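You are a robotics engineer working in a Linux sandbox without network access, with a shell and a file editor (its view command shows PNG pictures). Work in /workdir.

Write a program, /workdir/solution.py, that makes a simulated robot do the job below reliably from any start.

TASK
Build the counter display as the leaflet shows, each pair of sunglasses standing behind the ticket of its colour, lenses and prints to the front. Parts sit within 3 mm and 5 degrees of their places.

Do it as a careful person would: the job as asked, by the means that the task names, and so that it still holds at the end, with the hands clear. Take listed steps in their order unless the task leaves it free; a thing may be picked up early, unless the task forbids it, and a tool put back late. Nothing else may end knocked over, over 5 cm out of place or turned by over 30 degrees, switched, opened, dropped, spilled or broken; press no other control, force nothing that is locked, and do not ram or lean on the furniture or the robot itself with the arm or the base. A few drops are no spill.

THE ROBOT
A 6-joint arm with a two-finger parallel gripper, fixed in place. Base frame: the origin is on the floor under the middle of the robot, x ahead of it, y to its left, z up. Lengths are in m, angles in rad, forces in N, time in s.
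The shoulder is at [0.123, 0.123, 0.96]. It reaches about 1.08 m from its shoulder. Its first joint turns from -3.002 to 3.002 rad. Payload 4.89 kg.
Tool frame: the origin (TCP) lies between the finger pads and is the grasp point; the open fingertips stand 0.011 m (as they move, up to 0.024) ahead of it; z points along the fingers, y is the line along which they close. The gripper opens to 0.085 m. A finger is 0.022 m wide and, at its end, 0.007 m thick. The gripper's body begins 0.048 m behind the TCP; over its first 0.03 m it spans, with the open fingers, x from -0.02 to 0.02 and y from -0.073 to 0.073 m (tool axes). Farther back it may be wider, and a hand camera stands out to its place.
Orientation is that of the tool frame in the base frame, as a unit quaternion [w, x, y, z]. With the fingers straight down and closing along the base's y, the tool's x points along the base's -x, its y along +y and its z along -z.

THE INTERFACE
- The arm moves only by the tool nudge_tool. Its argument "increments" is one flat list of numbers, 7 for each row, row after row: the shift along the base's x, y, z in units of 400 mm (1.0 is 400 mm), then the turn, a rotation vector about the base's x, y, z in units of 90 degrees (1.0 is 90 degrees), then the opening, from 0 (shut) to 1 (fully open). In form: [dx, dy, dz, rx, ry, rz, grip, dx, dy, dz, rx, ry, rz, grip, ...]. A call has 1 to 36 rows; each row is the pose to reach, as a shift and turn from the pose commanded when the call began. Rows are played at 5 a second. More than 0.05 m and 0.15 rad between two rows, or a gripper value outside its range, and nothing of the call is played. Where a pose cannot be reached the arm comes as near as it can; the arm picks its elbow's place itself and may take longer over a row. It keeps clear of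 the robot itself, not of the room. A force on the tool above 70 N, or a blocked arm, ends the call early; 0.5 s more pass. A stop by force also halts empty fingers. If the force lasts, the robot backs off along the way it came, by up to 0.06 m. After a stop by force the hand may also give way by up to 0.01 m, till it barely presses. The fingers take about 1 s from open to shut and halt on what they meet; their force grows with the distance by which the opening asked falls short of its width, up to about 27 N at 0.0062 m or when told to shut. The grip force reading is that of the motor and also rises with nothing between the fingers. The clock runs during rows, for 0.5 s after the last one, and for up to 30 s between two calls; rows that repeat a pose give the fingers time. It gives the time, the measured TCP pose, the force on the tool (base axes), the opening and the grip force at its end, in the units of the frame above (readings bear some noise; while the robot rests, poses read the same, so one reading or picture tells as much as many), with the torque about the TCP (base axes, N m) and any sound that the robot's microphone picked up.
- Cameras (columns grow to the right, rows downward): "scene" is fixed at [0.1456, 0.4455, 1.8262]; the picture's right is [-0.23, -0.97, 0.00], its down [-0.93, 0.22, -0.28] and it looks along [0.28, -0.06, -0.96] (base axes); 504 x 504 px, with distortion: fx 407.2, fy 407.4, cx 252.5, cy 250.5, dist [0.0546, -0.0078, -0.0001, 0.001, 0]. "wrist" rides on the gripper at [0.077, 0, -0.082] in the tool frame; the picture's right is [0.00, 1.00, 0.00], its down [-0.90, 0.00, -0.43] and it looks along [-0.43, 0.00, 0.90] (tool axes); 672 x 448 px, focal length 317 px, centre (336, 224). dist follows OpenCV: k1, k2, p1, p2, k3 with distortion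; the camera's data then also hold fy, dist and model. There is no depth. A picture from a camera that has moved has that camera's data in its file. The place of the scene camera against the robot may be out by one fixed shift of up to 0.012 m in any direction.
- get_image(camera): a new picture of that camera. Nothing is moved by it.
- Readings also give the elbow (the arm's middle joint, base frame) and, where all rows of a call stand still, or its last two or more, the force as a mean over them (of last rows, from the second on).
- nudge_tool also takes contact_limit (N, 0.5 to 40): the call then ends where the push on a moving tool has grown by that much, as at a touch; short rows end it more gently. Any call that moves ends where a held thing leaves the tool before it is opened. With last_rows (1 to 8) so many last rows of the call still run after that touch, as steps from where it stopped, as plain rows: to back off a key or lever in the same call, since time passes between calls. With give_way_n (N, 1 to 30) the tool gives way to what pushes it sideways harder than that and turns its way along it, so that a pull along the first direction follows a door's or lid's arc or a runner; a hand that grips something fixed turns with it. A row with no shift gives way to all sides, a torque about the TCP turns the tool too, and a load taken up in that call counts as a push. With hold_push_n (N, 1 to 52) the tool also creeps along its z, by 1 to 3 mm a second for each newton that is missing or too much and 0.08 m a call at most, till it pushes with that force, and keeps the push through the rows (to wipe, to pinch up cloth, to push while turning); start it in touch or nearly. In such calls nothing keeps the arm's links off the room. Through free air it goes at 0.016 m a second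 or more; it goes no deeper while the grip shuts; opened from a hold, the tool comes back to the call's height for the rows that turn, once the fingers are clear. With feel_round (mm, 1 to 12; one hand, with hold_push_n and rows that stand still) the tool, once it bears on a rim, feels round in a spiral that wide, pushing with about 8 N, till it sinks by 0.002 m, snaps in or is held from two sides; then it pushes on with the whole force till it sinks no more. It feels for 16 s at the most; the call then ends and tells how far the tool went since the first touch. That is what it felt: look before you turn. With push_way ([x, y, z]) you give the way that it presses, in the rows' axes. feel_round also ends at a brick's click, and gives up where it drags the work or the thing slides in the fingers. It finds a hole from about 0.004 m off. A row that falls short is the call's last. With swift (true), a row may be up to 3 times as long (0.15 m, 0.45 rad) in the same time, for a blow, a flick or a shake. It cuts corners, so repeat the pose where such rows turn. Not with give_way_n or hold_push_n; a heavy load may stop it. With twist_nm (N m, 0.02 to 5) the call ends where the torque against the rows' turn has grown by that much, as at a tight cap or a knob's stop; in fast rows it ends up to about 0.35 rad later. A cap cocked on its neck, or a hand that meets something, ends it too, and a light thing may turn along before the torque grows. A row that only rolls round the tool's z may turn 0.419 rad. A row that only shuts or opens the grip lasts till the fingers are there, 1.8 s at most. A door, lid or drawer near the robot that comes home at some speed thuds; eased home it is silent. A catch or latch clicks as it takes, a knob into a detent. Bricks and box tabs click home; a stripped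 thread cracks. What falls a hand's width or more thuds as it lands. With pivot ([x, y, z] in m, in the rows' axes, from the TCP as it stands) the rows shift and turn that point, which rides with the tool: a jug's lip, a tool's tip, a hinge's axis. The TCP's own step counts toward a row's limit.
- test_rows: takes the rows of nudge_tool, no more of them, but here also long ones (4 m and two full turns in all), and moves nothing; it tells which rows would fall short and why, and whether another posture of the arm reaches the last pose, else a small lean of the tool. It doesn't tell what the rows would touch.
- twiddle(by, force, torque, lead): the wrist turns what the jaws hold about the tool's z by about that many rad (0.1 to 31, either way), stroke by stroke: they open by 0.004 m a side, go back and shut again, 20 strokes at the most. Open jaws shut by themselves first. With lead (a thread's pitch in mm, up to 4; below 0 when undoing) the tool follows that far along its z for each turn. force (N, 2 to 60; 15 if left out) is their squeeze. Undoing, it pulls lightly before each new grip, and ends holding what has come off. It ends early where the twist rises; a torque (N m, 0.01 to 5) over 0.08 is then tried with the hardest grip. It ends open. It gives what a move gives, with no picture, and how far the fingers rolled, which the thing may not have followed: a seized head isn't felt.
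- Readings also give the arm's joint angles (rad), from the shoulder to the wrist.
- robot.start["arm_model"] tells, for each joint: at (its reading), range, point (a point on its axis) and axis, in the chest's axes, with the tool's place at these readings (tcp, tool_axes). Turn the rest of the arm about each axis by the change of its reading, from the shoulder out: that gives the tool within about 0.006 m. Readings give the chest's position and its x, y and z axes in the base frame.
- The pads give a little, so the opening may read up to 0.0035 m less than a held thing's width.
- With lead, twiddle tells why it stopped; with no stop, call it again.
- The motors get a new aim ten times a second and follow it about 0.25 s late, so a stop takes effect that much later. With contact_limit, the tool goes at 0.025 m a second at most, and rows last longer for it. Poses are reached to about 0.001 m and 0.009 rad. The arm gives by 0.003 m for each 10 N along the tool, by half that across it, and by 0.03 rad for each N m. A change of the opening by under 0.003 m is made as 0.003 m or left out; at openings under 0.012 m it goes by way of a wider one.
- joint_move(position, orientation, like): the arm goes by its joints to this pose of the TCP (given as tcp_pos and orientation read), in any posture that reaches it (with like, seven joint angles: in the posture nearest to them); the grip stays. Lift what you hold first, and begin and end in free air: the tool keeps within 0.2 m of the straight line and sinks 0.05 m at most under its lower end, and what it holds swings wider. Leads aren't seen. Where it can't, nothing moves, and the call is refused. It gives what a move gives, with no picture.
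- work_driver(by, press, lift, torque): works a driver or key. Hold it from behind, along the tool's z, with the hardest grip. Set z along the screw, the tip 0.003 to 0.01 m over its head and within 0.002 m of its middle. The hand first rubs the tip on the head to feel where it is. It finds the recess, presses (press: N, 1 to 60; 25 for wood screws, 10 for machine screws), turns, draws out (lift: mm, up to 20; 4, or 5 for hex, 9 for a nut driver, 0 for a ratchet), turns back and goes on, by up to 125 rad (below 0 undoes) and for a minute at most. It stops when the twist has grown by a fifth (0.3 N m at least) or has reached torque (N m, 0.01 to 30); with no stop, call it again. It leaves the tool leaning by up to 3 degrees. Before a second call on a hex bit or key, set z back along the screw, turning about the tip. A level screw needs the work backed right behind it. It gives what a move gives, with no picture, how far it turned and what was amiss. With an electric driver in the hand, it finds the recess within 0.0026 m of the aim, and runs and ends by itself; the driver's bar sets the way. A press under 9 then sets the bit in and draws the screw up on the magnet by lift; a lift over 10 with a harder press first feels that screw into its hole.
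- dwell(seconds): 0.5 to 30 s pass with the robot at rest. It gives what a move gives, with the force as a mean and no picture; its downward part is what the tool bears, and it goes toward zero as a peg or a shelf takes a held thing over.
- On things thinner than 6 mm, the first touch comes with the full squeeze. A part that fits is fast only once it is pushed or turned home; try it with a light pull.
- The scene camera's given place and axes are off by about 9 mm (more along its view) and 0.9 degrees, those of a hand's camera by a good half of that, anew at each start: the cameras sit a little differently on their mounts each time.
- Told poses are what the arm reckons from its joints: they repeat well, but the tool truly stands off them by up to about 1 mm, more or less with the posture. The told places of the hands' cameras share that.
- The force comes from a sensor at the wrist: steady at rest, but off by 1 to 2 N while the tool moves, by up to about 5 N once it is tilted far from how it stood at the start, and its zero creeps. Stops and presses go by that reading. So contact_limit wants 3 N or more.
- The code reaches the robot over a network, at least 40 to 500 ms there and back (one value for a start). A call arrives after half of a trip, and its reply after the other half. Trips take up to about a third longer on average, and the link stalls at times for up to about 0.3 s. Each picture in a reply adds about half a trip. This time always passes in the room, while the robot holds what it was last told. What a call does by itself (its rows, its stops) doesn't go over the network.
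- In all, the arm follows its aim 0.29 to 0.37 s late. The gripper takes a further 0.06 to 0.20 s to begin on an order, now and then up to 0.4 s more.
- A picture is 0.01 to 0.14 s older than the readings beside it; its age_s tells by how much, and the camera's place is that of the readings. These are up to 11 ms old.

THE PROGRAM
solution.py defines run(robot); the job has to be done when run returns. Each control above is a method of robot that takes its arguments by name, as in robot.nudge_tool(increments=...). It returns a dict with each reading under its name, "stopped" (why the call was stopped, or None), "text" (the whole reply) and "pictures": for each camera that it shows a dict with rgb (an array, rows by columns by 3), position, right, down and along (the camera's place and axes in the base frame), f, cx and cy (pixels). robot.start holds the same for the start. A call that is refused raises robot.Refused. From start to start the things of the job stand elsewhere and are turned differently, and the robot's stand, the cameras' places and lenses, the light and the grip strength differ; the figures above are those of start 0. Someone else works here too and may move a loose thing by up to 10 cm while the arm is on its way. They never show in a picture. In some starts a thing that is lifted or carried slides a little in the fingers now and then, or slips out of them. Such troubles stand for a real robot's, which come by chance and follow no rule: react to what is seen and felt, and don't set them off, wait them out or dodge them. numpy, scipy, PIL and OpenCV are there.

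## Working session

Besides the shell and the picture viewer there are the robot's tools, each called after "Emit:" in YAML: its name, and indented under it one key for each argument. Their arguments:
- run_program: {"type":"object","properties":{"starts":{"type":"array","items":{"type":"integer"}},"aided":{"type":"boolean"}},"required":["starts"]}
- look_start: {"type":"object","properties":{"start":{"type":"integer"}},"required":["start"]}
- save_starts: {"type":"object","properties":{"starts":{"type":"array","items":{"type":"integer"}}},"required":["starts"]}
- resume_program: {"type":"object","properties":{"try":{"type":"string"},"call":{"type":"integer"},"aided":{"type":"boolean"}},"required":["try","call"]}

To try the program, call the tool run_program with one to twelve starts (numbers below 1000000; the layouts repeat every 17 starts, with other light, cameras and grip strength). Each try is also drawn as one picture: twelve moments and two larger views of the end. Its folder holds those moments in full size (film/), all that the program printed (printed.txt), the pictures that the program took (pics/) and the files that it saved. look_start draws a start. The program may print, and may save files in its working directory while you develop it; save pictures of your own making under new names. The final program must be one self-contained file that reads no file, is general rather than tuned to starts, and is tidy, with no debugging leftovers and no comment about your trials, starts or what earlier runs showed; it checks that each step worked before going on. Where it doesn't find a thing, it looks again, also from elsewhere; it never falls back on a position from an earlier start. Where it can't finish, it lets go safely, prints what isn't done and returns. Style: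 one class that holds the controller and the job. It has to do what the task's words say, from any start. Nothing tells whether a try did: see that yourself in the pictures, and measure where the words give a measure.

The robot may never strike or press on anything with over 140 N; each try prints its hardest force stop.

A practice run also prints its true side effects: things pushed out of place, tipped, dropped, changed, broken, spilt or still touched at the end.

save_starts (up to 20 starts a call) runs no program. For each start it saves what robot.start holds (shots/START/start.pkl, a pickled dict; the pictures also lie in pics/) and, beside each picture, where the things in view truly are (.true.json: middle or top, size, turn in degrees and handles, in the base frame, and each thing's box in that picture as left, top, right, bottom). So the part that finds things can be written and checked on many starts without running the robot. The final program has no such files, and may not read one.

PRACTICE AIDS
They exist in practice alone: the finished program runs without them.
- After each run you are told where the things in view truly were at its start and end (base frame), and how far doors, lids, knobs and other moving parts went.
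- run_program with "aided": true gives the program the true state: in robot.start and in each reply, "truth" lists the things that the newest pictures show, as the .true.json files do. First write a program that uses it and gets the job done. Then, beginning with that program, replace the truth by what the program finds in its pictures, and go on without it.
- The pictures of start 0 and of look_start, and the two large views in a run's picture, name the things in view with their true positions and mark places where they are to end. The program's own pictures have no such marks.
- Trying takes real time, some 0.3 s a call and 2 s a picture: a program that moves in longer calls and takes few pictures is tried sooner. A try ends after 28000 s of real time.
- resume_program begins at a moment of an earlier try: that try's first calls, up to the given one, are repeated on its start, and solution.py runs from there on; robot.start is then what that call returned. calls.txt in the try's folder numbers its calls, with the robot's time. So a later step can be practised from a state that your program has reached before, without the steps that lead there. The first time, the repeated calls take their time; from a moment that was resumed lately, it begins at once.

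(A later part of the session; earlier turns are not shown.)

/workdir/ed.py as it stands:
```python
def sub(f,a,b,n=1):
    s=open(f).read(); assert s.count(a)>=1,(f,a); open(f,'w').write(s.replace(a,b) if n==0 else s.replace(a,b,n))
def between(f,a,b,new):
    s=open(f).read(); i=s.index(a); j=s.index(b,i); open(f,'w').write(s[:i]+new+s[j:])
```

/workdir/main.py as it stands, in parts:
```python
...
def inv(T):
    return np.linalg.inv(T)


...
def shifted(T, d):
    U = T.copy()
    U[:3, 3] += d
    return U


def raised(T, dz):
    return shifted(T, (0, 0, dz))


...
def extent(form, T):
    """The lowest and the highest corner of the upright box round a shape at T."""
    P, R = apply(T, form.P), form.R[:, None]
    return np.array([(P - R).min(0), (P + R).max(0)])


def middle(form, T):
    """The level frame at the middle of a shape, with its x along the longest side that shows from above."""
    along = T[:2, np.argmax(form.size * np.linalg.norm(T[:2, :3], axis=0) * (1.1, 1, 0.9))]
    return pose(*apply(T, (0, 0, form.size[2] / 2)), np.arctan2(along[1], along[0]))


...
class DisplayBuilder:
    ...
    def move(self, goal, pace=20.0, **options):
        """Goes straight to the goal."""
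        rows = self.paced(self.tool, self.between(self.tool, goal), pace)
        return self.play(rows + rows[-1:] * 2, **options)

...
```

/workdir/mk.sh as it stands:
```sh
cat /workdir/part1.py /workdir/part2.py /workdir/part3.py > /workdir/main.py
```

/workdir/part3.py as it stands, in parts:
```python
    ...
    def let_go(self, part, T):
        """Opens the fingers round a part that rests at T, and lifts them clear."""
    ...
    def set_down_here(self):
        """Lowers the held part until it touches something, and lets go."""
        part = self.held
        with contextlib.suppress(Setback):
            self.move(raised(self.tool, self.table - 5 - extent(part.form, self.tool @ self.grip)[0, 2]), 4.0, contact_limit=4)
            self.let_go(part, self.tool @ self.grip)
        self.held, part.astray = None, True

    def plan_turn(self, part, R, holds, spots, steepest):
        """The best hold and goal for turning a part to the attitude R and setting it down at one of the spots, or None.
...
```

```bash
cd /workdir; sed -n 720,1003p part3.py; cat wrapper.py; cat fin.py
```

```text
        if not part.astray:
            part.T = seen.T
        return not part.astray and self.in_place(seat, part)

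    def check(self, seat, part):
        """Looks at a part in its seat from two sides, and marks the seat as filled if it is in place."""
        views = [self.picture(), self.look(middle(part.form, part.T)[:3, 3], 170 + part.form.size[2] / 2, self.heading, 38 * DEG)]
        self.fit_base(views)
        for below in seat.on:
            if below.form is CRADLE:
                self.sits_right(below, below.part, views)
        if self.sits_right(seat, part, views):
            seat.part, part.astray = part, False
        return seat.part is part

    def put_away(self):
        """Sets the held part down where it came from, or failing that right below."""
        part = self.held
        goal = part.on.T @ part.slot if part.on else part.origin
        try:
            self.lower_onto(goal, part.sunk if part.on else 0)
            self.let_go(part, goal)
        except Setback:
            if self.held:
                self.set_down_here()

    def set_down_here(self):
        """Lowers the held part until it touches something, and lets go."""
        part = self.held
        with contextlib.suppress(Setback):
            self.move(raised(self.tool, self.table - 5 - extent(part.form, self.tool @ self.grip)[0, 2]), 4.0, contact_limit=4)
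            self.let_go(part, self.tool @ self.grip)
        self.held, part.astray = None, True

    def plan_turn(self, part, R, holds, spots, steepest):
        """The best hold and goal for turning a part to the attitude R and setting it down at one of the spots, or None.

        Where the hand would have to lean more than one of the steepest angles, the part is left to tip the rest of the way.
        """
        form, others, plans = part.form, obstacles([t for t in self.things if t is not part], self.fixtures[1:]), []
        options = [(hold, np.arccos(np.clip(-(R @ hold.G)[2, 2], -1, 1)), limit * DEG) for hold in holds for limit in steepest]
        options = [(hold.cost + 10 * max(lean - limit, 0), hold, max(lean - limit, 0)) for hold, lean, limit in options
                   if lean - limit < (65 * DEG if form is GLASSES else 0)]
        for cost, hold, short in sorted(options, key=lambda option: option[0])[:12]:
            axis = np.cross((R @ hold.G)[:3, 2], (0, 0, -1))
            U = twist(np.r_[0, 0, 0, axis * short / max(np.linalg.norm(axis), 1e-9)]) @ R
            foot = form.P[np.argmin(form.P @ U[2, :3])]
            low, high = extent(form, R)
            rest = pose(*-(low + high)[:2] / 2, -low[2]) @ R
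            leaning = pose(*(apply(rest, foot) - apply(U, foot))[:2], -extent(form, U)[0, 2]) @ U
            usable = spots[self.reaches(spots @ leaning @ hold.G, 20)]
            goals = usable @ leaning
            room = np.minimum(*(gaps(*solids(usable @ T, form.boxes), *others).min(-1) for T in (leaning, rest))) - 20 * short
            tolls = (apart(goals, part.T) / 100 + angle(goals, part.T) + np.maximum(self.radius(goals) - 720, 0) / 30
                     + np.maximum(60 - room, 0) / 10)
            plans += [(cost + tolls[i] + self.approach_cost(goals[i] @ hold.G, hold.width + 7, part, [], 30), hold, goals[i])
                      for i in np.argsort(tolls)[:40] if room[i] > 10]
        return min((plan for plan in plans if np.isfinite(plan[0])), key=lambda plan: plan[0], default=None)

    def stand_up(self, part):
        """Sets a fallen part down upright, or else so that the next turn can do that, or else where there is more room.

        Sunglasses can be stood up only when they lie on their lenses.
        """
        holds = [Record(G=G, width=width, opening=width + slack, lift=30,
                        cost=cost + toll + 4 * sum(np.allclose(G, other) for other in part.failed)
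                        + self.approach_cost(part.T @ G, width + slack, part, [], 30, -6))
                 for cost, G, width in self.slant_grasps(part.form) if (part.T @ G)[2, 2] < -0.5 and abs((part.T @ G)[2, 1]) < 0.6
                 for slack, toll in ((18, 0), (9, 2))]
        holds = [hold for hold in holds if np.isfinite(hold.cost)]
        grid = itertools.product(*(np.arange(a + 40, b, 40) for a, b in zip(self.bench.low, self.bench.high)), np.arange(8) * np.pi / 4)
        spots = np.array([self.bench.T @ pose(x, y, 0, yaw) for x, y, yaw in grid])
        spots = spots[(inv(self.bench.edge) @ spots)[:, 1, 3] > 40 + part.form.size.max() * 0.7]
        if part.form is not GLASSES:
            aims = [(R, spots, (60,)) for R in (np.eye(4), ON_SIDE, inv(ON_SIDE)) if R[2, 2] > 0.5 or R[2, :3] @ part.T[2, :3] < 0.7]
        elif part.T[2, 1] > 0.7:
            aims = [(np.eye(4), np.array([self.bench.edge @ pose(x, 24, 0, np.pi) for x in range(-550, 551, 25)]), (91,))]
        else:
            aims = [(ON_FACE, spots, (35, 62))]
        aims.append((shifted(part.T, -part.T[:3, 3]), spots, (60,)))
        plan = next(filter(None, (self.plan_turn(part, R, holds, *where) for R, *where in aims)), None)
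        if plan is None:
            return self.rake(part)
        cost, hold, goal = plan
        DBG("NOTE stand up", cost, goal[2, :3], (inv(self.bench.T) @ goal)[:2, 3], hold.G[:3, 2:].T)
        part.origin, part.on = part.T, None
        self.pick(part, hold)
        self.lower_onto(goal)
        self.let_go(part, goal)
        part.astray, part.sunk = True, 0

    def plan_draw(self, thing, wall, depth, opening, distance):
        """The tool's poses that hook the fingertips so deep behind a wall's top edge and draw it along its y, or None."""
        for tilt, flip in itertools.product((10, 20, 30, 40, 50), (1, -1)):
            hook = pose(0, -depth * np.tan(tilt * DEG) - 4, -depth, flip * 90 * DEG)
            T = wall @ hook @ turn("y", flip * tilt * DEG) @ DOWN @ pose(11 * flip, 0, -fingertip(opening))
            way = np.array([raised(T, 35), raised(T, 15)] + [shifted(T, wall[:3, 1] * d) for d in np.linspace(0, distance + 4, 8)])
            if self.reaches(way, 3).all() and self.clearance(way, opening, [t for t in self.things if t is not thing]).min() > 3:
                return Record(way=way, opening=opening, shift=wall[:3, 1] * distance)
        return None

    def draw(self, thing, plan):
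        """Draws a thing over the table."""
        DBG("draw", plan.shift, np.degrees(np.arccos(-plan.way[0, 2, 2])))
        self.travel(plan.way[0], plan.opening)
        seen = self.fit(thing.form, thing.T, [self.picture()], (2, 2, 0.3, 0, 0, 0.02), self.around(thing), middle(thing.form, thing.T))
        if not self.convincing(thing.form, seen):
            raise Setback(f"the {thing.form.name} is no longer where it was")
        way = seen.T @ inv(thing.T) @ plan.way
        self.move(way[2], 3.0, contact_limit=5)
        self.move(way[-1], 4.0, contact_limit=25)
        DBG("drawn", self.force, (inv(way[-1]) @ self.tool)[:3, 3])
        self.shift(thing, shifted(seen.T, plan.shift))
        self.move(shifted(self.tool, -3 * plan.shift / np.linalg.norm(plan.shift)), 3.0)
        self.move(self.within_reach(raised(self.tool, 45)), 8.0)

    def room_after(self, part, way):
        """The room that a part has once it is drawn that far over the table; none where it cannot get there."""
        swept = np.array([shifted(part.T, s * way) for s in np.linspace(0, 1, 20)])
        room = gaps(*solids(swept, part.form.boxes), *obstacles([t for t in self.things if t is not part], self.fixtures[2:])).min(-1)
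        end = (inv(self.bench.T) @ middle(part.form, swept[-1]))[:2, 3]
        free = room.min() > min(room[0] - 1, 5) and (end > self.bench.low + 25).all() and (end < self.bench.high).all()
        return room[-1] if free else -np.inf

    def rake(self, part):
        """Draws a fallen part to where it lies nearer and has more room."""
        def trouble(way):
            return (max(self.radius(shifted(frame, way)) - 820, 0) / 10 + max(50 - self.room_after(part, way), 0) / 5
                    + np.linalg.norm(way) / 100)

        frame = middle(part.form, part.T)
        sides = [frame @ pose(yaw=k * np.pi / 2) for k in range(4)]
        for side, distance in sorted(itertools.product(sides, range(30, 151, 20)), key=lambda o: trouble(o[0][:3, 1] * o[1]))[:8]:
            low, high = extent(part.form, inv(side) @ part.T)
            plan = self.plan_draw(part, side @ pose(0, low[1], high[2]), min(high[2] - low[2] - 0.5, 0.75 * (high[2] - low[2]) + 1),
                                  np.clip(0.5 * (high[0] - low[0]) - 8, 2, 70), distance)
            if plan and np.isfinite(trouble(plan.shift)):
                part.astray = True
                return self.draw(part, plan)
        raise Setback(f"no way was found to stand the {part.form.name} up")

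    def bring_base_within_reach(self):
        """Draws the base nearer, by less than 5 cm, where the arm cannot lift a part over its seat."""
        origin = self.base.T
        for _ in range(3):
            spare = min(self.posture(np.array([raised(self.base.T @ seat.at @ G, seat.depth + 8) for cost, G, _ in
                                               self.grasps(seat.form) if cost < 4])).spare.max() for seat in self.seats[:4])
            distance = min(14 - 1.1 * spare, 46 - apart(origin, self.base.T))
            DBG("spare", spare)
            if spare > 8 or distance < 3:
                return
            facing = self.base.T[:2, 1] @ (self.arm.root[:2] - self.base.T[:2, 3]) > 0
            plan = self.plan_draw(self.base, self.base.T @ pose(yaw=0 if facing else np.pi) @ pose(0, -95, 22), 12, 60.0, distance)
            if plan:
                self.draw(self.base, plan)
                self.sight(self.base)

    def free_cradle(self, part, seat):
        """Draws a cradle by its recess to where it can be grasped."""
        start = part.T
        for distance, side in itertools.product(range(20, 201, 20), range(4)):
            wall = start @ pose(0, 6, 22, side * 90 * DEG) @ pose(0, 78 if side % 2 else 16.5)
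            if np.isinf(self.room_after(part, wall[:3, 1] * (distance + 10))):
                continue
            plan = self.plan_draw(part, wall, 4.5, 6.0 if side % 2 else 60.0, distance + 8)
            part.T = shifted(start, wall[:3, 1] * distance)
            grasp = plan and self.plan_grasp(part, seat)
            part.T = start
            if grasp:
                self.draw(part, plan)
                return self.sight(part)
        raise Setback("the cradle cannot be drawn to where it can be grasped")

    def choose_part(self, seat):
        """The part for a seat, such that the parts left over suit the seats left over."""
        parts = [t for t in self.things if t.form is seat.form and t.colour == seat.colour and all(s.part is not t for s in self.seats)]
        seats = [seat] + [s for s in self.seats if s.form is seat.form and s.colour == seat.colour and not s.part and s is not seat]
        if not parts:
            raise Setback(f"the {seat.form.name} is lost")
        if len(parts) == 1 or seat.form is not CRADLE or any(t.astray or t.on for t in parts):
            return min(parts, key=lambda t: (not t.astray and t.on is not self.base, self.radius(t.T)))
        costs = [[getattr(self.plan_grasp(part, s), "cost", 100 + 50 * (s is seat)) for part in parts] for s in seats]
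        DBG("NOTE costs", np.array(costs))
        return parts[linear_sum_assignment(costs)[1][0]]

    def fill(self, seat):
        """Brings a part of the right kind to a seat."""
        part = self.choose_part(seat)
        DBG("=====", seat.form.name, seat.colour, seat.at[:3, 3])
        DBG.state(self)
        if not part.astray and part.on is not self.base:
            self.sight(part)
        if part.astray:
            self.recover(part, seat)
        if part.on is self.base:
            if self.in_place(seat, part) and self.check(seat, part):
                return
            if part.astray:
                raise Setback(f"the {part.form.name} was not made out in its seat")
        if part.form.lettering and part.on is not self.base:
            self.read_front(part)
        if not stands(part.T):
            return self.stand_up(part)
        if part.on and part.on.form is TICKET_RACK:
            part.T = part.on.T @ part.slot
        grasp = self.plan_grasp(part, seat)
        if grasp is None and part.form is CRADLE:
            self.free_cradle(part, seat)
            grasp = self.plan_grasp(part, seat)
        if grasp is None and part.form is not MIRROR:
            grasp = self.plan_grasp(part, seat, least=-5)
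        part.origin = part.T
        if grasp is None and part.form is MIRROR:
            first = self.plan_grasp(part, Record(at=REST, on=[], depth=0))
            if first:
                self.pick(part, first)
                part.T = self.base.T @ REST @ first.turn
                grasp = self.plan_grasp(part, seat, first.G[:3, 1])
                grasp.rest = first.turn
                self.regrip(grasp)
        elif grasp:
            self.pick(part, grasp)
        if grasp is None:
            raise Setback(f"no grasp was found for the {part.form.name}")
        self.place(seat, grasp)
        if not self.check(seat, part):
            DBG("NOTE askew")
            part.failed.append(grasp.G)
            raise Setback(f"the {part.form.name} does not sit right")

    def inspect(self):
        """Looks the display over from three sides, and marks the seats whose parts are not in place."""
        views = [self.look(apply(self.base.T, (0, -35, 80)), 300, self.heading + swing * DEG, pitch * DEG)
                 for swing, pitch in ((-40, 45), (0, 5), (40, 45))]
        self.fit_base(views)
        for seat in self.seats:
            if seat.part and not self.sits_right(seat, seat.part, views):
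                DBG("NOTE final", seat.form.name, seat.colour, seat.at[:2, 3])
                seat.trouble = f"the {seat.form.name} does not sit right"
                if not any(other.part and seat in other.on for other in self.seats):
                    seat.part = None

    def fill_seats(self, last_step):
        """Fills the empty seats up to that step in their order, each once its carriers are in place; tries anew after a setback."""
        while True:
            waiting = [seat for seat in self.seats if seat.step <= last_step and not seat.part and seat.tries < 8
                       and all(below.part for below in seat.on)]
            if not waiting:
                return
            seat = waiting[0]
            seat.tries += 1
            try:
                self.fill(seat)
                seat.trouble = None
            except Setback as setback:
                DBG("SETBACK", setback)
                seat.trouble = str(setback)
                if self.held:
                    self.put_away()

    def build(self):
        """Does the job, and prints what is left undone."""
        try:
            if not self.seats:
                self.take_stock()
                DBG.state(self)
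            if not self.seats[0].part:
                self.bring_base_within_reach()
            for last_step in (7, 8):
                self.fill_seats(last_step)
                DBG.state(self)
                self.inspect()
                self.fill_seats(last_step)
        except Setback as setback:
            print(f"Stopped: {setback}.")
            if self.held:
                self.set_down_here()
        for seat in self.seats:
            if seat.trouble:
                print(f"Not done: step {seat.step}, {seat.colour + ' ' if seat.colour else ''}{seat.form.name}: {seat.trouble}.")


def run(robot):
    DisplayBuilder(robot).build()
import sys,os; sys.path.insert(0,'/workdir')
import main,dbg,stage
from main import *
from rec import Rec
def run(robot):
    robot=Rec(robot); dbg.DBG.start(robot)
    job=eval(open('/workdir/resume.txt').read()) if os.path.exists('/workdir/resume.txt') else {}
    if isinstance(job,list):
        here=np.array(robot.start['tcp_pos'])*1000
        job=min(job,key=lambda j:np.linalg.norm(dbg.load('/workdir/runs/'+j['state']+'.pkl')['tool'][:3,3]-here))
    if 'state' in job:
        c=main.DisplayBuilder.__new__(main.DisplayBuilder)
        vars(c).update(dbg.load('/workdir/runs/'+job['state']+'.pkl'));c.robot=robot
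        for t in c.things: vars(t).setdefault('origin',t.T)
        vars(c.arm).setdefault('fold',np.array([-2.62,3.094]))
        for s in c.seats: vars(s).update(tries=0,trouble=None if s.part else 'not reached')
        if not hasattr(c.bench,'edge'):
            top=raised(c.bench.T,c.table-c.bench.T[2,3]);c.bench.T=top;c.bench.edge=top@pose(0,c.bench.low[1]-20+job['edge'][0],0,job['edge'][1]*DEG);c.fixtures[0]=solids(c.bench.edge,EDGE.boxes)
        if len(c.fixtures)==2:
            (A,a),leaf=c.fixtures;c.fixtures=[(A[:1],a[:1]),(A[1:],a[1:]),leaf]
        c.take_reading(robot.dwell(seconds=0.5))
    else: c=main.DisplayBuilder(robot)
    if 'drop' in job: stage.install(c,robot,job['drop'],job.get('seed',0)+int(abs(c.arm.root[2]*1000+c.tool[0,3]*100))%1000)
    if 'seats' in job:
        if not c.seats: c.take_stock();DBG.state(c)
        for i in job['seats']:
            seat=c.seats[i]
            for _ in range(8):
                if seat.part: break
                try: c.fill(seat)
                except Setback as s:
                    DBG('SETBACK',s)
                    if c.held: c.put_away()
        DBG.state(c)
    else: c.build()
# main.py without the practice code -> final.py
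import re,subprocess
subprocess.run(['sh','mk.sh'])
s=open('main.py').read()
def sub(a,b):
    global s
    assert s.count(a)==1,(a,s.count(a));s=s.replace(a,b)
sub('from dbg import DBG\n','')
sub(', about=None, log=True):',', about=None):')
sub('(), pads, False)','(), pads)')
sub('''            if not self.seats:
                self.take_stock()
                DBG.state(self)
            if not self.seats[0].part:
                self.bring_base_within_reach()
''','''            self.take_stock()
            self.bring_base_within_reach()
''')
s=''.join(l for l in s.splitlines(True) if not re.match(r'\s*(DBG[(.]|log and DBG|show = lambda|if .*: DBG\()',l))
assert 'DBG' not in s
open('final.py','w').write(s)
compile(s,'final.py','exec')
print(len(s.splitlines()),'lines; longest',max(map(len,s.splitlines())))
```

```bash
cd /workdir; cat > e1.py <<'EOF'
from ed import *
between('part3.py','    def set_down_here(self):','    def plan_turn(','''    def set_down_here(self):
        """Lowers the held part, well inside the table's edge, until it touches something, and lets go."""
        part, edge = self.held, self.bench.edge
        with contextlib.suppress(Setback):
            inside = (inv(edge) @ middle(part.form, self.tool @ self.grip))[1, 3]
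            if inside < 70:
                self.move(shifted(self.tool, edge[:3, 1] * (70 - inside)), 8.0, contact_limit=8)
            self.move(raised(self.tool, self.table - 5 - extent(part.form, self.tool @ self.grip)[0, 2]), 4.0, contact_limit=4)
            self.let_go(part, self.tool @ self.grip)
        self.held, part.astray = None, True

''')
EOF
python3 e1.py; sh mk.sh; mv resume.txt resume_staged.txt; cmp wrapper.py solution.py; python3 -c "import main"; cat sm.py
```

```text
# sm.py run... : only the unusual
import sys,re,glob,numpy as np,rec
from main import pose,apply,inv,DEG
def nums(s): return [float(x) for x in re.findall(r'-?\d+\.?\d*',s)]
SEAT={'ticket':[(x,y-25.5,z+27) for x in(-85,85) for y,z in((-56,42),(16,92))],'cradle':[(x,y-6,z+11) for x in(-85,85) for y,z in((-56,42),(16,92))],'sunglasses':[(x,y,z+39.7) for x in(-85,85) for y,z in((-56,42),(16,92))],
 'upright':[(-75,74,89),(75,74,89)],'acrylic mirror':[(0,74,91)],'tall post':[(-85,16,54),(85,16,54)],'short post':[(-85,-56,29),(85,-56,29)]}
def score(d):
    L=rec.read(d);seen={};B=None
    for a,k,r in L[-14:]:
        tr=r.get('truth') or [];tr=tr['things'] if isinstance(tr,dict) else tr
        for t in tr:
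            if 'display base' in t['name']: B=pose(t['centre'][0]*1000,t['centre'][1]*1000,740,t['yaw']*DEG);by=t['yaw']
        for t in tr:
            kind=[k for k in SEAT if k in t['name']]
            if kind and B is not None:
                p=apply(inv(B),np.array(t['centre'])*1000);e=p-np.array(SEAT[kind[0]]);i=np.argmin(np.linalg.norm(e,axis=1))
                sym={'upright':180,'acrylic mirror':180,'tall post':90,'short post':90}.get(kind[0],360)
                seen[(t['name'],i if kind[0] not in('ticket','sunglasses') else 0)]=(e[i],(t['yaw']-by+sym/2)%sym-sym/2,t.get('tilt',0))
    bad=['%s %s yaw%.0f tilt%s'%(k[0],np.round(e,0),y,t) for k,(e,y,t) in seen.items() if np.linalg.norm(e)>2.6 or abs(y)>3 or t>2]
    if seen: print('  truth n=%d bad=%d'%(len(seen),len(bad)),'; '.join(bad[:3]))
if __name__=='__main__':
  for d in [d for a in sys.argv[1:] for d in sorted(glob.glob('runs/'+a+'*'))]:
    print('==',d[5:],open(d+'/printed.txt').read().strip()[:160].replace('\n',' | '));cur='';ins=[];out=[];prev=None
    def flush():
        global ins,out
        global prev
        key=(cur.split()[1:],[re.sub(r'[-#\d.]+','',o)[:14] for o in out][-1:])
        if (len(ins)>1 or out) and not (key==prev and not ins): print(' ',cur,'ins',' '.join(ins[:9]),'|',' | '.join(out)[:300])
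        prev=key
        ins=[];out=[]
    last=''
    for l in open(d+'/dbg.txt'):
        l=l.strip();w=l.split()
        if len(w)<2: continue
        if '=====' in l: flush();cur=w[0]+' '+' '.join(x for x in w[2:4] if x!='None' and x[0]!='[')
        elif w[1]=='insert': ins.append('%.0f'%nums(l.split(')')[1])[0])
        elif w[1]=='sank':
            if not 4.5<float(w[2])<8: out.append(l)
        elif 'SLID' in l: v=nums(l.split('(')[-1]);(abs(v[4])>3 or abs(v[5])>3 or abs(v[2])>1.2) and out.append('%s slid%s x%.1f z%.1f r%.0f g%.2f'%(w[0],'J' if ' J ' in l else '',v[2],v[4],v[5],v[1]))
        elif w[1]=='placed': last=l
        elif 'NOTE askew' in l or 'NOTE cradle' in l: out.append(last)
        elif w[1] in('SETBACK','moved?','draw','NOTE') and 'costs' not in l: out.append(l[:110 if 'recover' in l else 70])
        elif w[1]=='travel' and nums(l.split(None,4)[4])[0]<-2: out.append(l)
    flush();score(d)
```

Emit:
run_program:
  starts: [81,82,83,84,85,86,87,88]
  aided: true

```text
start 81: the program ran to its end; ended at 1563 s after 742 calls; force stops 0; side effects: none; picture: runs/039_start81/film.png
truly, at the start (base frame, m): display base middle [0.477, 0.572, 0.751], turned -48.0 degrees; short post middle [0.739, 0.069, 0.763], turned 55.0 degrees; display cradle middle [0.083, 0.643, 0.751], turned 117.0 degrees; blue ticket middle [0.298, 0.389, 0.757], turned -42.0 degrees; blue sunglasses middle [0.62, 0.315, 0.764], turned -43.0 degrees; short post middle [0.563, 0.157, 0.763], turned -75.0 degrees; display cradle middle [0.167, 0.691, 0.751], turned -45.0 degrees; yellow ticket middle [0.254, 0.429, 0.757], turned -42.0 degrees; yellow sunglasses middle [0.671, 0.398, 0.764], turned -85.0 degrees; tall post middle [0.742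, 0.209, 0.794], turned -37.0 degrees; display cradle middle [0.232, 0.772, 0.751], turned -28.0 degrees; pink ticket middle [0.209, 0.469, 0.757], turned -42.0 degrees; pink sunglasses middle [0.511, 0.242, 0.764], turned -13.0 degrees; tall post middle [0.772, 0.248, 0.794], turned -37.0 degrees; display cradle middle [0.395, 0.893, 0.751], turned 12.0 degrees; green ticket middle [0.342, 0.349, 0.757], turned -42.0 degrees
truly, at the end (base frame, m): display base middle [0.477, 0.572, 0.751], turned -48.0 degrees; display cradle middle [0.373, 0.593, 0.793], turned -48.0 degrees; blue ticket middle [0.358, 0.58, 0.808], turned -48.0 degrees; blue sunglasses middle [0.378, 0.596, 0.822], turned -50.0 degrees; display cradle middle [0.543, 0.516, 0.843], turned -48.0 degrees; yellow ticket middle [0.474, 0.456, 0.809], turned -48.0 degrees; yellow sunglasses middle [0.493, 0.472, 0.822], turned -48.0 degrees; tall post middle [0.432, 0.646, 0.794], turned -48.0 degrees; display cradle middle [0.489, 0.468, 0.793], turned -48.0 degrees; pink ticket middle [0.413, 0.629, 0.859], turned -48.0 degrees; pink sunglasses middle [0.432, 0.646, 0.872], turned -49.0 degrees; tall post middle [0.547, 0.52, 0.794], turned 42.0 degrees; display cradle middle [0.427, 0.642, 0.843], turned -48.0 degrees; green ticket middle [0.528, 0.503, 0.859], turned -47.0 degrees; green sunglasses middle [0.547, 0.52, 0.872], turned -48.0 degrees; grooved upright middle [0.481, 0.678, 0.829], turned 132.0 degrees

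start 82: the program ran to its end; ended at 1212 s after 549 calls; force stops 0; side effects: none; picture: runs/039_start82/film.png
truly, at the start (base frame, m): display base middle [0.531, 0.53, 0.751], turned -46.0 degrees; short post middle [0.527, 0.288, 0.763], turned -130.0 degrees; display cradle middle [0.173, 0.561, 0.751], turned -37.0 degrees; blue ticket middle [0.371, 0.369, 0.757], turned -38.0 degrees; blue sunglasses middle [0.696, 0.298, 0.764], turned -26.0 degrees; short post middle [0.868, 0.197, 0.763], turned -109.0 degrees; display cradle middle [0.237, 0.634, 0.751], turned -47.0 degrees; yellow ticket middle [0.324, 0.406, 0.757], turned -38.0 degrees; yellow sunglasses middle [0.822, 0.433, 0.764], turned -73.0 degrees; tall post middle [0.754, 0.165, 0.794], turned -44.0 degrees; display cradle middle [0.297, 0.731, 0.751], turned -53.0 degrees; pink ticket middle [0.277, 0.444, 0.757], turned -38.0 degrees; pink sunglasses middle [0.569, 0.142, 0.764], turned -63.0 degrees; tall post middle [0.789, 0.201, 0.794], turned -44.0 degrees; display cradle middle [0.313, 0.832, 0.751], turned 138.0 degrees; green ticket middle [0.418, 0.332, 0.757], turned -38.0 degrees
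truly, at the end (base frame, m): display base middle [0.531, 0.53, 0.751], turned -46.0 degrees; display cradle middle [0.546, 0.426, 0.793], turned -46.0 degrees; blue ticket middle [0.414, 0.533, 0.808], turned -46.0 degrees; blue sunglasses middle [0.431, 0.551, 0.822], turned -47.0 degrees; display cradle middle [0.428, 0.547, 0.793], turned -46.0 degrees; yellow ticket middle [0.532, 0.412, 0.809], turned -46.0 degrees; yellow sunglasses middle [0.55, 0.429, 0.822], turned -46.0 degrees; tall post middle [0.483, 0.602, 0.794], turned -46.0 degrees; display cradle middle [0.598, 0.476, 0.843], turned -46.0 degrees; pink ticket middle [0.465, 0.584, 0.859], turned -46.0 degrees; pink sunglasses middle [0.484, 0.602, 0.872], turned -47.0 degrees; tall post middle [0.602, 0.48, 0.794], turned 45.0 degrees; display cradle middle [0.48, 0.598, 0.843], turned -46.0 degrees; green ticket middle [0.584, 0.463, 0.859], turned -46.0 degrees; green sunglasses middle [0.602, 0.48, 0.872], turned -46.0 degrees; grooved upright middle [0.532, 0.636, 0.829], turned 134.0 degrees

start 83: the program ran to its end; ended at 1507 s after 646 calls; force stops 0; side effects: none; picture: runs/039_start83/film.png
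truly, at the start (base frame, m): display base middle [0.45, 0.611, 0.751], turned -46.0 degrees; short post middle [0.822, 0.22, 0.763], turned -115.0 degrees; display cradle middle [0.081, 0.673, 0.751], turned -43.0 degrees; blue ticket middle [0.3, 0.418, 0.757], turned -48.0 degrees; blue sunglasses middle [0.577, 0.363, 0.764], turned -41.0 degrees; short post middle [0.483, 0.387, 0.763], turned -14.0 degrees; display cradle middle [0.128, 0.738, 0.751], turned -44.0 degrees; yellow ticket middle [0.26, 0.463, 0.757], turned -48.0 degrees; yellow sunglasses middle [0.676, 0.391, 0.764], turned -53.0 degrees; tall post middle [0.686, 0.229, 0.794], turned -47.0 degrees; display cradle middle [0.203, 0.784, 0.751], turned -52.0 degrees; pink ticket middle [0.22, 0.508, 0.757], turned -48.0 degrees; pink sunglasses middle [0.528, 0.238, 0.764], turned -37.0 degrees; tall post middle [0.723, 0.263, 0.794], turned -47.0 degrees; display cradle middle [0.321, 0.974, 0.751], turned -133.0 degrees; green ticket middle [0.34, 0.374, 0.757], turned -48.0 degrees
truly, at the end (base frame, m): display base middle [0.45, 0.611, 0.751], turned -46.0 degrees; short post middle [0.741, 0.156, 0.748], turned 160.0 degrees; display cradle middle [0.345, 0.629, 0.793], turned -46.0 degrees; blue ticket middle [0.331, 0.614, 0.808], turned -46.0 degrees; blue sunglasses middle [0.349, 0.634, 0.822], turned -47.0 degrees; display cradle middle [0.128, 0.738, 0.751], turned -44.0 degrees; yellow ticket middle [0.26, 0.463, 0.757], turned -48.0 degrees; yellow sunglasses middle [0.676, 0.391, 0.764], turned -53.0 degrees; tall post middle [0.403, 0.684, 0.794], turned -46.0 degrees; display cradle middle [0.399, 0.68, 0.843], turned -46.0 degrees; pink ticket middle [0.385, 0.666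, 0.859], turned -46.0 degrees; pink sunglasses middle [0.403, 0.683, 0.872], turned -48.0 degrees; tall post middle [0.521, 0.562, 0.794], turned 44.0 degrees; display cradle middle [0.517, 0.558, 0.843], turned -46.0 degrees; green ticket middle [0.503, 0.544, 0.859], turned -46.0 degrees; green sunglasses middle [0.521, 0.562, 0.872], turned -46.0 degrees
Not done: step 5, cradle: it was not reached.
Not done: step 7, blue ticket: no grasp was found for the ticket.
Not done: step 7, yellow ticket: it was not reached.
Not done: step 8, yellow sunglasses: it was not reached.

start 84: the program ran to its end; ended at 1269 s after 609 calls; force stops 0; side effects: none; picture: runs/039_start84/film.png
truly, at the start (base frame, m): display base middle [0.599, 0.517, 0.751], turned -43.0 degrees; short post middle [0.571, 0.264, 0.763], turned 147.0 degrees; display cradle middle [0.177, 0.605, 0.751], turned -56.0 degrees; blue ticket middle [0.446, 0.334, 0.757], turned -42.0 degrees; blue sunglasses middle [0.782, 0.287, 0.764], turned -32.0 degrees; short post middle [0.96, 0.367, 0.763], turned 149.0 degrees; display cradle middle [0.284, 0.625, 0.751], turned -39.0 degrees; yellow ticket middle [0.401, 0.374, 0.757], turned -42.0 degrees; yellow sunglasses middle [0.879, 0.436, 0.764], turned -51.0 degrees; tall post middle [0.894, 0.21, 0.794], turned -42.0 degrees; display cradle middle [0.341, 0.713, 0.751], turned -37.0 degrees; pink ticket middle [0.356, 0.414, 0.757], turned -42.0 degrees; pink sunglasses middle [0.614, 0.15, 0.764], turned -52.0 degrees; tall post middle [0.927, 0.248, 0.794], turned -42.0 degrees; display cradle middle [0.458, 0.778, 0.751], turned 124.0 degrees; green ticket middle [0.491, 0.294, 0.757], turned -42.0 degrees
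truly, at the end (base frame, m): display base middle [0.599, 0.517, 0.751], turned -43.0 degrees; display cradle middle [0.544, 0.583, 0.843], turned -43.0 degrees; blue ticket middle [0.482, 0.517, 0.809], turned -43.0 degrees; blue sunglasses middle [0.5, 0.535, 0.822], turned -43.0 degrees; display cradle middle [0.618, 0.414, 0.793], turned -43.0 degrees; yellow ticket middle [0.605, 0.4, 0.809], turned -44.0 degrees; yellow sunglasses middle [0.622, 0.417, 0.822], turned -44.0 degrees; tall post middle [0.548, 0.587, 0.794], turned -44.0 degrees; display cradle middle [0.668, 0.467, 0.843], turned -43.0 degrees; pink ticket middle [0.531, 0.569, 0.859], turned -43.0 degrees; pink sunglasses middle [0.548, 0.586, 0.872], turned -44.0 degrees; tall post middle [0.672, 0.471, 0.794], turned 47.0 degrees; display cradle middle [0.495, 0.53, 0.793], turned -43.0 degrees; green ticket middle [0.654, 0.453, 0.859], turned -42.0 degrees; green sunglasses middle [0.673, 0.47, 0.872], turned -43.0 degrees; grooved upright middle [0.595, 0.622, 0.829], turned -44.0 degrees
Not done: step 2, mirror: the fingers did not get hold of the mirror.
Not done: step 3, header: it was not reached.

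start 85: the program ran to its end; ended at 1382 s after 657 calls; force stops 0; side effects: none; picture: runs/039_start85/film.png
truly, at the start (base frame, m): display base middle [0.502, 0.635, 0.751], turned -46.0 degrees; short post middle [0.904, 0.444, 0.763], turned 64.0 degrees; display cradle middle [0.144, 0.652, 0.751], turned 128.0 degrees; blue ticket middle [0.368, 0.41, 0.757], turned -52.0 degrees; blue sunglasses middle [0.699, 0.359, 0.764], turned -47.0 degrees; short post middle [0.495, 0.35, 0.763], turned 111.0 degrees; display cradle middle [0.191, 0.722, 0.751], turned -44.0 degrees; yellow ticket middle [0.331, 0.457, 0.757], turned -52.0 degrees; yellow sunglasses middle [0.725, 0.447, 0.764], turned -24.0 degrees; tall post middle [0.77, 0.206, 0.794], turned -39.0 degrees; display cradle middle [0.264, 0.787, 0.751], turned -45.0 degrees; pink ticket middle [0.294, 0.504, 0.757], turned -52.0 degrees; pink sunglasses middle [0.595, 0.216, 0.764], turned 106.0 degrees; tall post middle [0.802, 0.244, 0.794], turned -39.0 degrees; display cradle middle [0.377, 0.88, 0.751], turned 63.0 degrees; green ticket middle [0.405, 0.363, 0.757], turned -52.0 degrees
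truly, at the end (base frame, m): display base middle [0.502, 0.635, 0.751], turned -46.0 degrees; display cradle middle [0.518, 0.532, 0.793], turned -46.0 degrees; blue ticket middle [0.383, 0.637, 0.808], turned -45.0 degrees; blue sunglasses middle [0.402, 0.655, 0.822], turned -47.0 degrees; display cradle middle [0.569, 0.582, 0.843], turned -45.0 degrees; yellow ticket middle [0.504, 0.518, 0.809], turned -46.0 degrees; yellow sunglasses middle [0.524, 0.535, 0.822], turned -46.0 degrees; tall post middle [0.454, 0.707, 0.794], turned -45.0 degrees; display cradle middle [0.397, 0.651, 0.793], turned -46.0 degrees; pink ticket middle [0.436, 0.689, 0.858], turned -46.0 degrees; pink sunglasses middle [0.453, 0.707, 0.872], turned -47.0 degrees; tall post middle [0.573, 0.586, 0.794], turned 45.0 degrees; display cradle middle [0.45, 0.703, 0.843], turned -46.0 degrees; green ticket middle [0.555, 0.568, 0.859], turned -45.0 degrees; green sunglasses middle [0.573, 0.586, 0.872], turned -45.0 degrees; grooved upright middle [0.503, 0.741, 0.829], turned 134.0 degrees
Not done: step 7, blue ticket: no grasp was found for the ticket.

start 86: the program ran to its end; ended at 1200 s after 555 calls; force stops 0; side effects: none; picture: runs/039_start86/film.png
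truly, at the start (base frame, m): display base middle [0.661, 0.541, 0.751], turned -48.0 degrees; short post middle [0.916, 0.009, 0.763], turned -103.0 degrees; display cradle middle [0.294, 0.584, 0.751], turned 142.0 degrees; blue ticket middle [0.557, 0.323, 0.757], turned -38.0 degrees; blue sunglasses middle [0.861, 0.281, 0.764], turned -44.0 degrees; short post middle [0.83, 0.162, 0.763], turned -104.0 degrees; display cradle middle [0.349, 0.692, 0.751], turned -41.0 degrees; yellow ticket middle [0.51, 0.36, 0.757], turned -38.0 degrees; yellow sunglasses middle [0.944, 0.339, 0.764], turned -15.0 degrees; tall post middle [0.897, 0.12, 0.794], turned -42.0 degrees; display cradle middle [0.462, 0.748, 0.751], turned -55.0 degrees; pink ticket middle [0.463, 0.397, 0.757], turned -38.0 degrees; pink sunglasses middle [0.677, 0.16, 0.764], turned -47.0 degrees; tall post middle [0.93, 0.157, 0.794], turned -42.0 degrees; display cradle middle [0.478, 0.928, 0.751], turned -32.0 degrees; green ticket middle [0.604, 0.286, 0.757], turned -38.0 degrees
truly, at the end (base frame, m): display base middle [0.639, 0.522, 0.751], turned -48.0 degrees; display cradle middle [0.589, 0.592, 0.843], turned -48.0 degrees; blue ticket middle [0.519, 0.528, 0.807], turned -48.0 degrees; blue sunglasses middle [0.519, 0.561, 0.822], turned -49.0 degrees; display cradle middle [0.651, 0.418, 0.793], turned -48.0 degrees; yellow ticket middle [0.636, 0.405, 0.809], turned -48.0 degrees; yellow sunglasses middle [0.655, 0.422, 0.822], turned -49.0 degrees; tall post middle [0.594, 0.595, 0.794], turned -48.0 degrees; display cradle middle [0.535, 0.542, 0.793], turned -48.0 degrees; pink ticket middle [0.575, 0.578, 0.859], turned -48.0 degrees; pink sunglasses middle [0.594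, 0.594, 0.872], turned -48.0 degrees; tall post middle [0.708, 0.47, 0.794], turned 42.0 degrees; display cradle middle [0.704, 0.466, 0.843], turned -47.0 degrees; green ticket middle [0.689, 0.453, 0.859], turned -47.0 degrees; green sunglasses middle [0.709, 0.47, 0.872], turned -47.0 degrees; grooved upright middle [0.643, 0.627, 0.829], turned -48.0 degrees
Not done: step 8, blue sunglasses: no grasp was found for the sunglasses.

start 87: the program ran to its end; ended at 1213 s after 556 calls; force stops 0; side effects: none; picture: runs/039_start87/film.png
truly, at the start (base frame, m): display base middle [0.573, 0.646, 0.751], turned -40.0 degrees; short post middle [0.87, 0.245, 0.763], turned -169.0 degrees; display cradle middle [0.149, 0.735, 0.751], turned -44.0 degrees; blue ticket middle [0.396, 0.455, 0.757], turned -38.0 degrees; blue sunglasses middle [0.737, 0.419, 0.764], turned -48.0 degrees; short post middle [0.823, 0.164, 0.763], turned -64.0 degrees; display cradle middle [0.26, 0.738, 0.751], turned -38.0 degrees; yellow ticket middle [0.348, 0.491, 0.757], turned -38.0 degrees; yellow sunglasses middle [0.824, 0.503, 0.764], turned -51.0 degrees; tall post middle [0.768, 0.272, 0.794], turned -44.0 degrees; display cradle middle [0.33, 0.826, 0.751], turned -63.0 degrees; pink ticket middle [0.301, 0.528, 0.757], turned -38.0 degrees; pink sunglasses middle [0.577, 0.272, 0.764], turned -75.0 degrees; tall post middle [0.803, 0.308, 0.794], turned -44.0 degrees; display cradle middle [0.428, 0.945, 0.751], turned 35.0 degrees; green ticket middle [0.443, 0.418, 0.757], turned -38.0 degrees
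truly, at the end (base frame, m): display base middle [0.545, 0.612, 0.751], turned -40.0 degrees; display cradle middle [0.571, 0.511, 0.793], turned -40.0 degrees; blue ticket middle [0.427, 0.604, 0.809], turned -40.0 degrees; blue sunglasses middle [0.443, 0.625, 0.822], turned -41.0 degrees; display cradle middle [0.617, 0.566, 0.843], turned -40.0 degrees; yellow ticket middle [0.558, 0.496, 0.809], turned -40.0 degrees; yellow sunglasses middle [0.575, 0.516, 0.822], turned -42.0 degrees; tall post middle [0.489, 0.679, 0.794], turned -40.0 degrees; display cradle middle [0.44, 0.619, 0.793], turned -40.0 degrees; pink ticket middle [0.473, 0.66, 0.859], turned -40.0 degrees; pink sunglasses middle [0.489, 0.68, 0.872], turned -42.0 degrees; tall post middle [0.62, 0.571, 0.794], turned 50.0 degrees; display cradle middle [0.485, 0.675, 0.843], turned -40.0 degrees; green ticket middle [0.604, 0.551, 0.859], turned -40.0 degrees; green sunglasses middle [0.62, 0.569, 0.872], turned -40.0 degrees; grooved upright middle [0.534, 0.717, 0.829], turned 140.0 degrees

start 88: the program ran to its end; ended at 1390 s after 639 calls; force stops 0; side effects: none; picture: runs/039_start88/film.png
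truly, at the start (base frame, m): display base middle [0.568, 0.59, 0.751], turned -46.0 degrees; short post middle [0.546, 0.404, 0.763], turned -129.0 degrees; display cradle middle [0.217, 0.665, 0.751], turned -38.0 degrees; blue ticket middle [0.41, 0.414, 0.757], turned -44.0 degrees; blue sunglasses middle [0.768, 0.342, 0.764], turned -50.0 degrees; short post middle [0.962, 0.451, 0.763], turned 154.0 degrees; display cradle middle [0.282, 0.722, 0.751], turned -50.0 degrees; yellow ticket middle [0.367, 0.455, 0.757], turned -44.0 degrees; yellow sunglasses middle [0.816, 0.423, 0.764], turned -48.0 degrees; tall post middle [0.784, 0.19, 0.794], turned -44.0 degrees; display cradle middle [0.341, 0.785, 0.751], turned -43.0 degrees; pink ticket middle [0.323, 0.497, 0.757], turned -44.0 degrees; pink sunglasses middle [0.627, 0.241, 0.764], turned -8.0 degrees; tall post middle [0.819, 0.226, 0.794], turned -44.0 degrees; display cradle middle [0.455, 0.868, 0.751], turned -147.0 degrees; green ticket middle [0.454, 0.373, 0.757], turned -44.0 degrees
truly, at the end (base frame, m): display base middle [0.568, 0.59, 0.751], turned -46.0 degrees; display cradle middle [0.582, 0.486, 0.793], turned -46.0 degrees; blue ticket middle [0.449, 0.593, 0.808], turned -45.0 degrees; blue sunglasses middle [0.467, 0.611, 0.822], turned -47.0 degrees; display cradle middle [0.515, 0.658, 0.843], turned -45.0 degrees; yellow ticket middle [0.569, 0.472, 0.809], turned -46.0 degrees; yellow sunglasses middle [0.587, 0.491, 0.822], turned -48.0 degrees; tall post middle [0.52, 0.662, 0.794], turned -45.0 degrees; display cradle middle [0.463, 0.607, 0.793], turned -46.0 degrees; pink ticket middle [0.501, 0.644, 0.859], turned -45.0 degrees; pink sunglasses middle [0.52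, 0.66, 0.872], turned -46.0 degrees; tall post middle [0.639, 0.541, 0.794], turned 44.0 degrees; display cradle middle [0.635, 0.536, 0.843], turned -45.0 degrees; green ticket middle [0.62, 0.523, 0.859], turned -45.0 degrees; green sunglasses middle [0.639, 0.54, 0.872], turned -46.0 degrees; grooved upright middle [0.568, 0.695, 0.829], turned -46.0 degrees
```

```bash
cd /workdir; python3 sm.py 039 | cut -c1-360 | head -80
```

```text
== 039_start81 
  #37 upright ins -2 | #49 slid x-0.2 z5.0 r-0 g0.82
  #61 upright ins  | #70 SETBACK the upright left the fingers
  #70 upright ins 1 | #77 NOTE recover (0.86 0.69 724 post rack [0.68 -0.53 6.42] [0.00 -0.00 1.00]) (0.86 0.61 724 post rack [0.68  | #88 slid x0.0 z5.8 r-0 g0.76
  #296 cradle ins -0 | #308 slid x-1.2 z1.2 r4 g0.83
  #369 ticket yellow ins 6 | #394 placed ticket 281 (0.60 0.32 [-0.16 -1.43 0.27] [0.03 0.05 0.31]) (0.81 0.52 [-0.31 -5.50 1.66] [-0.46 -0.77 -0.14]) | #394 SETBACK the ticket does not sit right
  #394 ticket yellow ins 7 | #415 placed ticket 288 (0.83 0.54 [-1.07 -5.25 0.15] [-0.02 -0.01 -0.72]) (0.88 0.52 [-1.07 -5.69 0.04] [-2.43 0.20 -0.71]) | #415 SETBACK the ticket does not sit right
  #415 ticket yellow ins 7 | #436 placed ticket 282 (0.89 0.53 [-0.47 -4.31 0.53] [0.07 -0.09 -0.76]) (0.87 0.53 [-0.42 -4.25 0.65] [0.63 -0.34 -0.80]) | #436 SETBACK the ticket does not sit right
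  #436 ticket yellow ins 6 | #460 placed ticket 297 (0.91 0.54 [-1.13 -5.06 1.16] [-0.12 0.02 -0.64]) (0.89 0.54 [-1.20 -5.10 1.43] [-0.13 -0.11 -0.64]) | #460 SETBACK the ticket does not sit right
  #460 ticket yellow ins 7 | #483 placed ticket 286 (0.90 0.53 [-1.17 -5.59 1.19] [-0.17 -0.07 -0.73]) (0.89 0.52 [-1.18 -5.66 1.37] [-0.43 -0.21 -0.80]) | #483 SETBACK the ticket does not sit right
  #483 ticket yellow ins 6 | #504 placed ticket 285 (0.93 0.54 [-1.28 -5.79 1.18] [-0.11 -0.14 -1.02]) (0.90 0.54 [-1.22 -5.80 1.33] [-0.07 -0.61 -1.01]) | #504 SETBACK the ticket does not sit right
  #504 ticket yellow ins 7 | #512 slid x-1.0 z3.4 r-4 g0.88 | #529 placed ticket 287 (0.69 0.36 [0.02 -4.33 0.59] [-0.43 -0.18 -1.25]) (0.98 0.57 [1.17 -0.75 2.94] [0.83 -11.5 -0.28]) | #529 SETBACK the ticket does not sit right
  #610 sunglasses blue ins 2 | #624 slid x-0.5 z0.0 r4 g0.65 | #638 placed sunglasses 1111 (0.81 0.53 [5.28 -0.13 0.94] [-0.27 0.01 -0.22]) (0.81 0.53 [5.30 -0.16 1.08] [-0.28 0.02 -0.23]) | #638 SETBACK the sunglasses does not sit right
  truth n=15 bad=0 
== 039_start82 
  truth n=15 bad=3 blue ticket [ 2. -1. -1.] yaw0 tilt3; blue sunglasses [ 0. -1.  0.] yaw-1 tilt3; display cradle [ 1. -0.  0.] yaw0 tilt3
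== 039_start83 Not done: step 5, cradle: it was not reached. | Not done: step 7, blue ticket: no grasp was found for the ticket. | Not done: step 7, yellow ticket: it was not reac
  #204 short post ins  | #213 SETBACK the short post left the fingers
  #213 short post ins  | #220 NOTE recover (0.62 0.61 603 None [19.5 -28.8 -14.0] [-1.00 0.00 0.00]) (0.60 0.53 608 None [19.5 -28.8 -1 | #220 NOTE stand up 11.4 [-1.00 0.00 0.00] [523.2 -81.4] [[0.83 0.56 0.
  #235 short post ins  | #242 NOTE recover (0.67 0.57 600 None [2.29 0.15 0.50] [-1.00 0.00 0.00]) (0.66 0.57 600 None [2.28 0.12 0.51] | #242 NOTE stand up 8.65 [-1.00 0.00 0.00] [519.9 -82.4] [[1.00 0.00 0. | #249 SETBACK the fingers did not get hold of the short post
  #249 short post ins  | #256 NOTE recover (0.68 0.56 604 None [1.21 5.67 -0.10] [-1.00 0.00 0.00]) (0.67 0.56 604 None [1.15 5.63 0.06 | #256 NOTE stand up 8.76 [-1.00 0.00 0.00] [519.9 -82.4] [[1.00 0.00 0. | #264 slid x-1.4 z-0.5 r3 g0.83
  #269 short post ins  | #276 NOTE recover (0.76 0.58 569 None [-0.20 1.69 0.13] [-1.00 0.00 0.00]) (0.76 0.58 569 None [-0.20 1.69 0.1 | #276 NOTE stand up 8.25 [-1.00 0.01 0.02] [520.3 -82.3] [[1.00 0.00 0. | #278 SETBACK the short post is no longer where it was
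  #278 short post ins  | #285 NOTE recover (0.64 0.47 661 None [83.9 1.72 0.61] [-1.00 0.00 0.00]) (0.50 0.46 597 None [86.0 0.87 0.71] | #291 NOTE recover (0.62 0.55 586 None [0.48 -0.09 -0.20] [-1.00 -0.00 0.00]) (0.59 0.55 586 None [0.38 -0.16 - | #291 NOTE stand up 10.8 [-1.00 -0.00 0.00] [520.5 -82.2] [[0.83 0.56 0
  #304 short post ins  | #311 NOTE recover (0.75 0.57 610 None [0.69 0.68 0.60] [-1.00 0.00 0.00]) (0.74 0.57 610 None [0.73 0.65 0.59] | #311 NOTE stand up 8.62 [-1.00 0.00 0.00] [520.6 -82.1] [[1.00 0.00 0. | #319 slid x-1.5 z-0.4 r3 g0.74
  #324 short post ins  | #331 NOTE recover (0.71 0.58 584 None [-0.02 1.32 0.54] [-1.00 0.00 0.00]) (0.65 0.57 585 None [-0.11 1.02 0.1 | #331 NOTE stand up 8.52 [-1.00 0.00 0.00] [521.0 -82.0] [[1.00 0.00 0.
  #441 ticket pink ins  | #454 SETBACK the ticket left the fingers
  #454 ticket pink ins 6 | #461 NOTE recover (0.86 0.64 392 ticket rack [-0.14 -0.06 4.72] [-0.00 -0.00 1.00]) (0.88 0.56 389 ticket rack
  #522 sunglasses blue ins 2 | #545 placed sunglasses 1100 (0.77 0.49 [-2.71 0.11 1.20] [0.09 0.17 -2.17]) (0.78 0.49 [-2.76 0.10 1.29] [0.14 0.34 -2.14]) | #545 SETBACK the sunglasses does not sit right
  #545 sunglasses blue ins 2 | #569 placed sunglasses 1107 (0.72 0.46 [-0.94 -4.36 0.95] [1.26 -0.01 -1.98]) (0.78 0.47 [-0.75 -4.10 1.38] [3.29 0.40 -1.69]) | #569 SETBACK the sunglasses does not sit right
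  #614 sunglasses green ins 2 | #646 NOTE final ticket blue [-85.0 -81.5]
  #646 ticket blue ins  | #646 SETBACK no grasp was found for the ticket
  truth n=14 bad=6 short post [444. -51. -21.] yaw26 tilt90; display cradle [-230.  -81.  -42.] yaw2 tilt0; blue ticket [ 0. -2. -1.] yaw0 tilt3
== 039_start84 Not done: step 2, mirror: the fingers did not get hold of the mirror. | Not done: step 3, header: it was not reached.
  #35 upright ins 16 -0 | 
  #99 mirror ins  | #108 SETBACK the fingers did not get hold of the mirror
  #485 sunglasses blue ins 2 | #508 placed sunglasses 1158 (0.58 0.35 [-1.22 -4.87 0.10] [0.05 0.04 -0.27]) (0.75 0.47 [-0.83 -5.81 0.91] [5.95 0.49 -1.97]) | #508 SETBACK the sunglasses does not sit right
  truth n=15 bad=0 
== 039_start85 Not done: step 7, blue ticket: no grasp was found for the ticket.
  #408 ticket green ins  | #421 SETBACK the ticket left the fingers
  #421 ticket green ins 6 | #428 NOTE recover (0.84 0.52 541 None [-6.23 -11.7 -106.7] [-0.00 -0.00 1.00]) (0.85 0.53 170 None [146.8 -154 | #434 NOTE recover (0.87 0.56 540 None [-0.37 -0.04 0.55] [-0.00 0.00 1.00]) (0.87 0.56 540 None [-0.33 -0.04 0 | #448 slid x-1.1 z0.0 r13 g0.84 | #463 placed ticket 282 (0.71 0.49 [1.24 0
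  #492 sunglasses blue ins 2 | #517 placed sunglasses 1143 (0.78 0.52 [-0.69 -4.18 0.40] [1.27 -0.04 -1.41]) (0.81 0.53 [-0.61 -3.84 0.83] [3.40 0.17 -1.26]) | #517 SETBACK the sunglasses does not sit right
  #538 sunglasses yellow ins 4 2 | #576 placed sunglasses 1147 (0.81 0.50 [-0.11 -4.01 0.57] [2.05 0.05 -1.16]) (0.82 0.51 [-0.10 -3.81 0.84] [3.08 0.08 -1.21]) | #576 SETBACK the sunglasses does not sit right
  #625 sunglasses green ins 2 | #657 NOTE final ticket blue [-85.0 -81.5]
  #657 ticket blue ins  | #657 SETBACK no grasp was found for the ticket
  truth n=15 bad=5 blue ticket [ 1. -3. -1.] yaw1 tilt3; blue sunglasses [ 1. -2.  0.] yaw-1 tilt3; short post [ 1. -1.  0.] yaw0 tilt3
== 039_start86 Not done: step 8, blue sunglasses: no grasp was found for the sunglasses.
   ins  | #35 draw [-22.9 -20.5 0.00] 10.00
  #305 cradle ins 0 | #307 draw [-56.9 -91.8 -0.10] 30.1
  #445 sunglasses blue ins  | #449 SETBACK the sunglasses is no longer where it was
  #525 sunglasses green ins 2 | #555 NOTE final sunglasses blue [-85.0 -56.0]
  #555 sunglasses blue ins  | #555 SETBACK no grasp was found for the sunglasses
  truth n=15 bad=4 blue ticket [ 0. -4. -2.] yaw0 tilt6; blue sunglasses [-24.  -7.   0.] yaw-1 tilt6; short post [ 0. -1.  0.] yaw0 tilt3
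== 039_start87 
   ins  | #35 draw [-29.4 -35.4 0.00] 10.00
  truth n=15 bad=0 
== 039_start88 
  #35 upright ins 16 16 17 16 | #94 SETBACK the upright did not go into its seat
  #523 sunglasses yellow ins  | #527 SETBACK the sunglasses is no longer where it was
  #527 sunglasses yellow ins  | #529 moved? sunglasses yellow 0.32 640 () | #531 moved? sunglasses yellow 0.32 642 () | #533 moved? sunglasses yellow 0.32 662 () | #535 moved? sunglasses yellow 0.31 685 (53.3) | #542 NOTE recover (0.55 0.47 2043 None [-0.78 0.16 -9.66] [-0.00 1.00 0.00]) (0.57 0.41 2041 None [-0.75 0.07  | #542 NO
  #557 sunglasses yellow ins 2 | #564 NOTE recover (0.78 0.56 2093 None [-0.11 0.42 0.55] [0.00 -0.00 1.00]) (0.78 0.56 2092 None [-0.11 0.42 0
  #609 sunglasses green ins 2 | #621 slid x0.3 z2.4 r4 g0.71
  truth n=15 bad=0 
```

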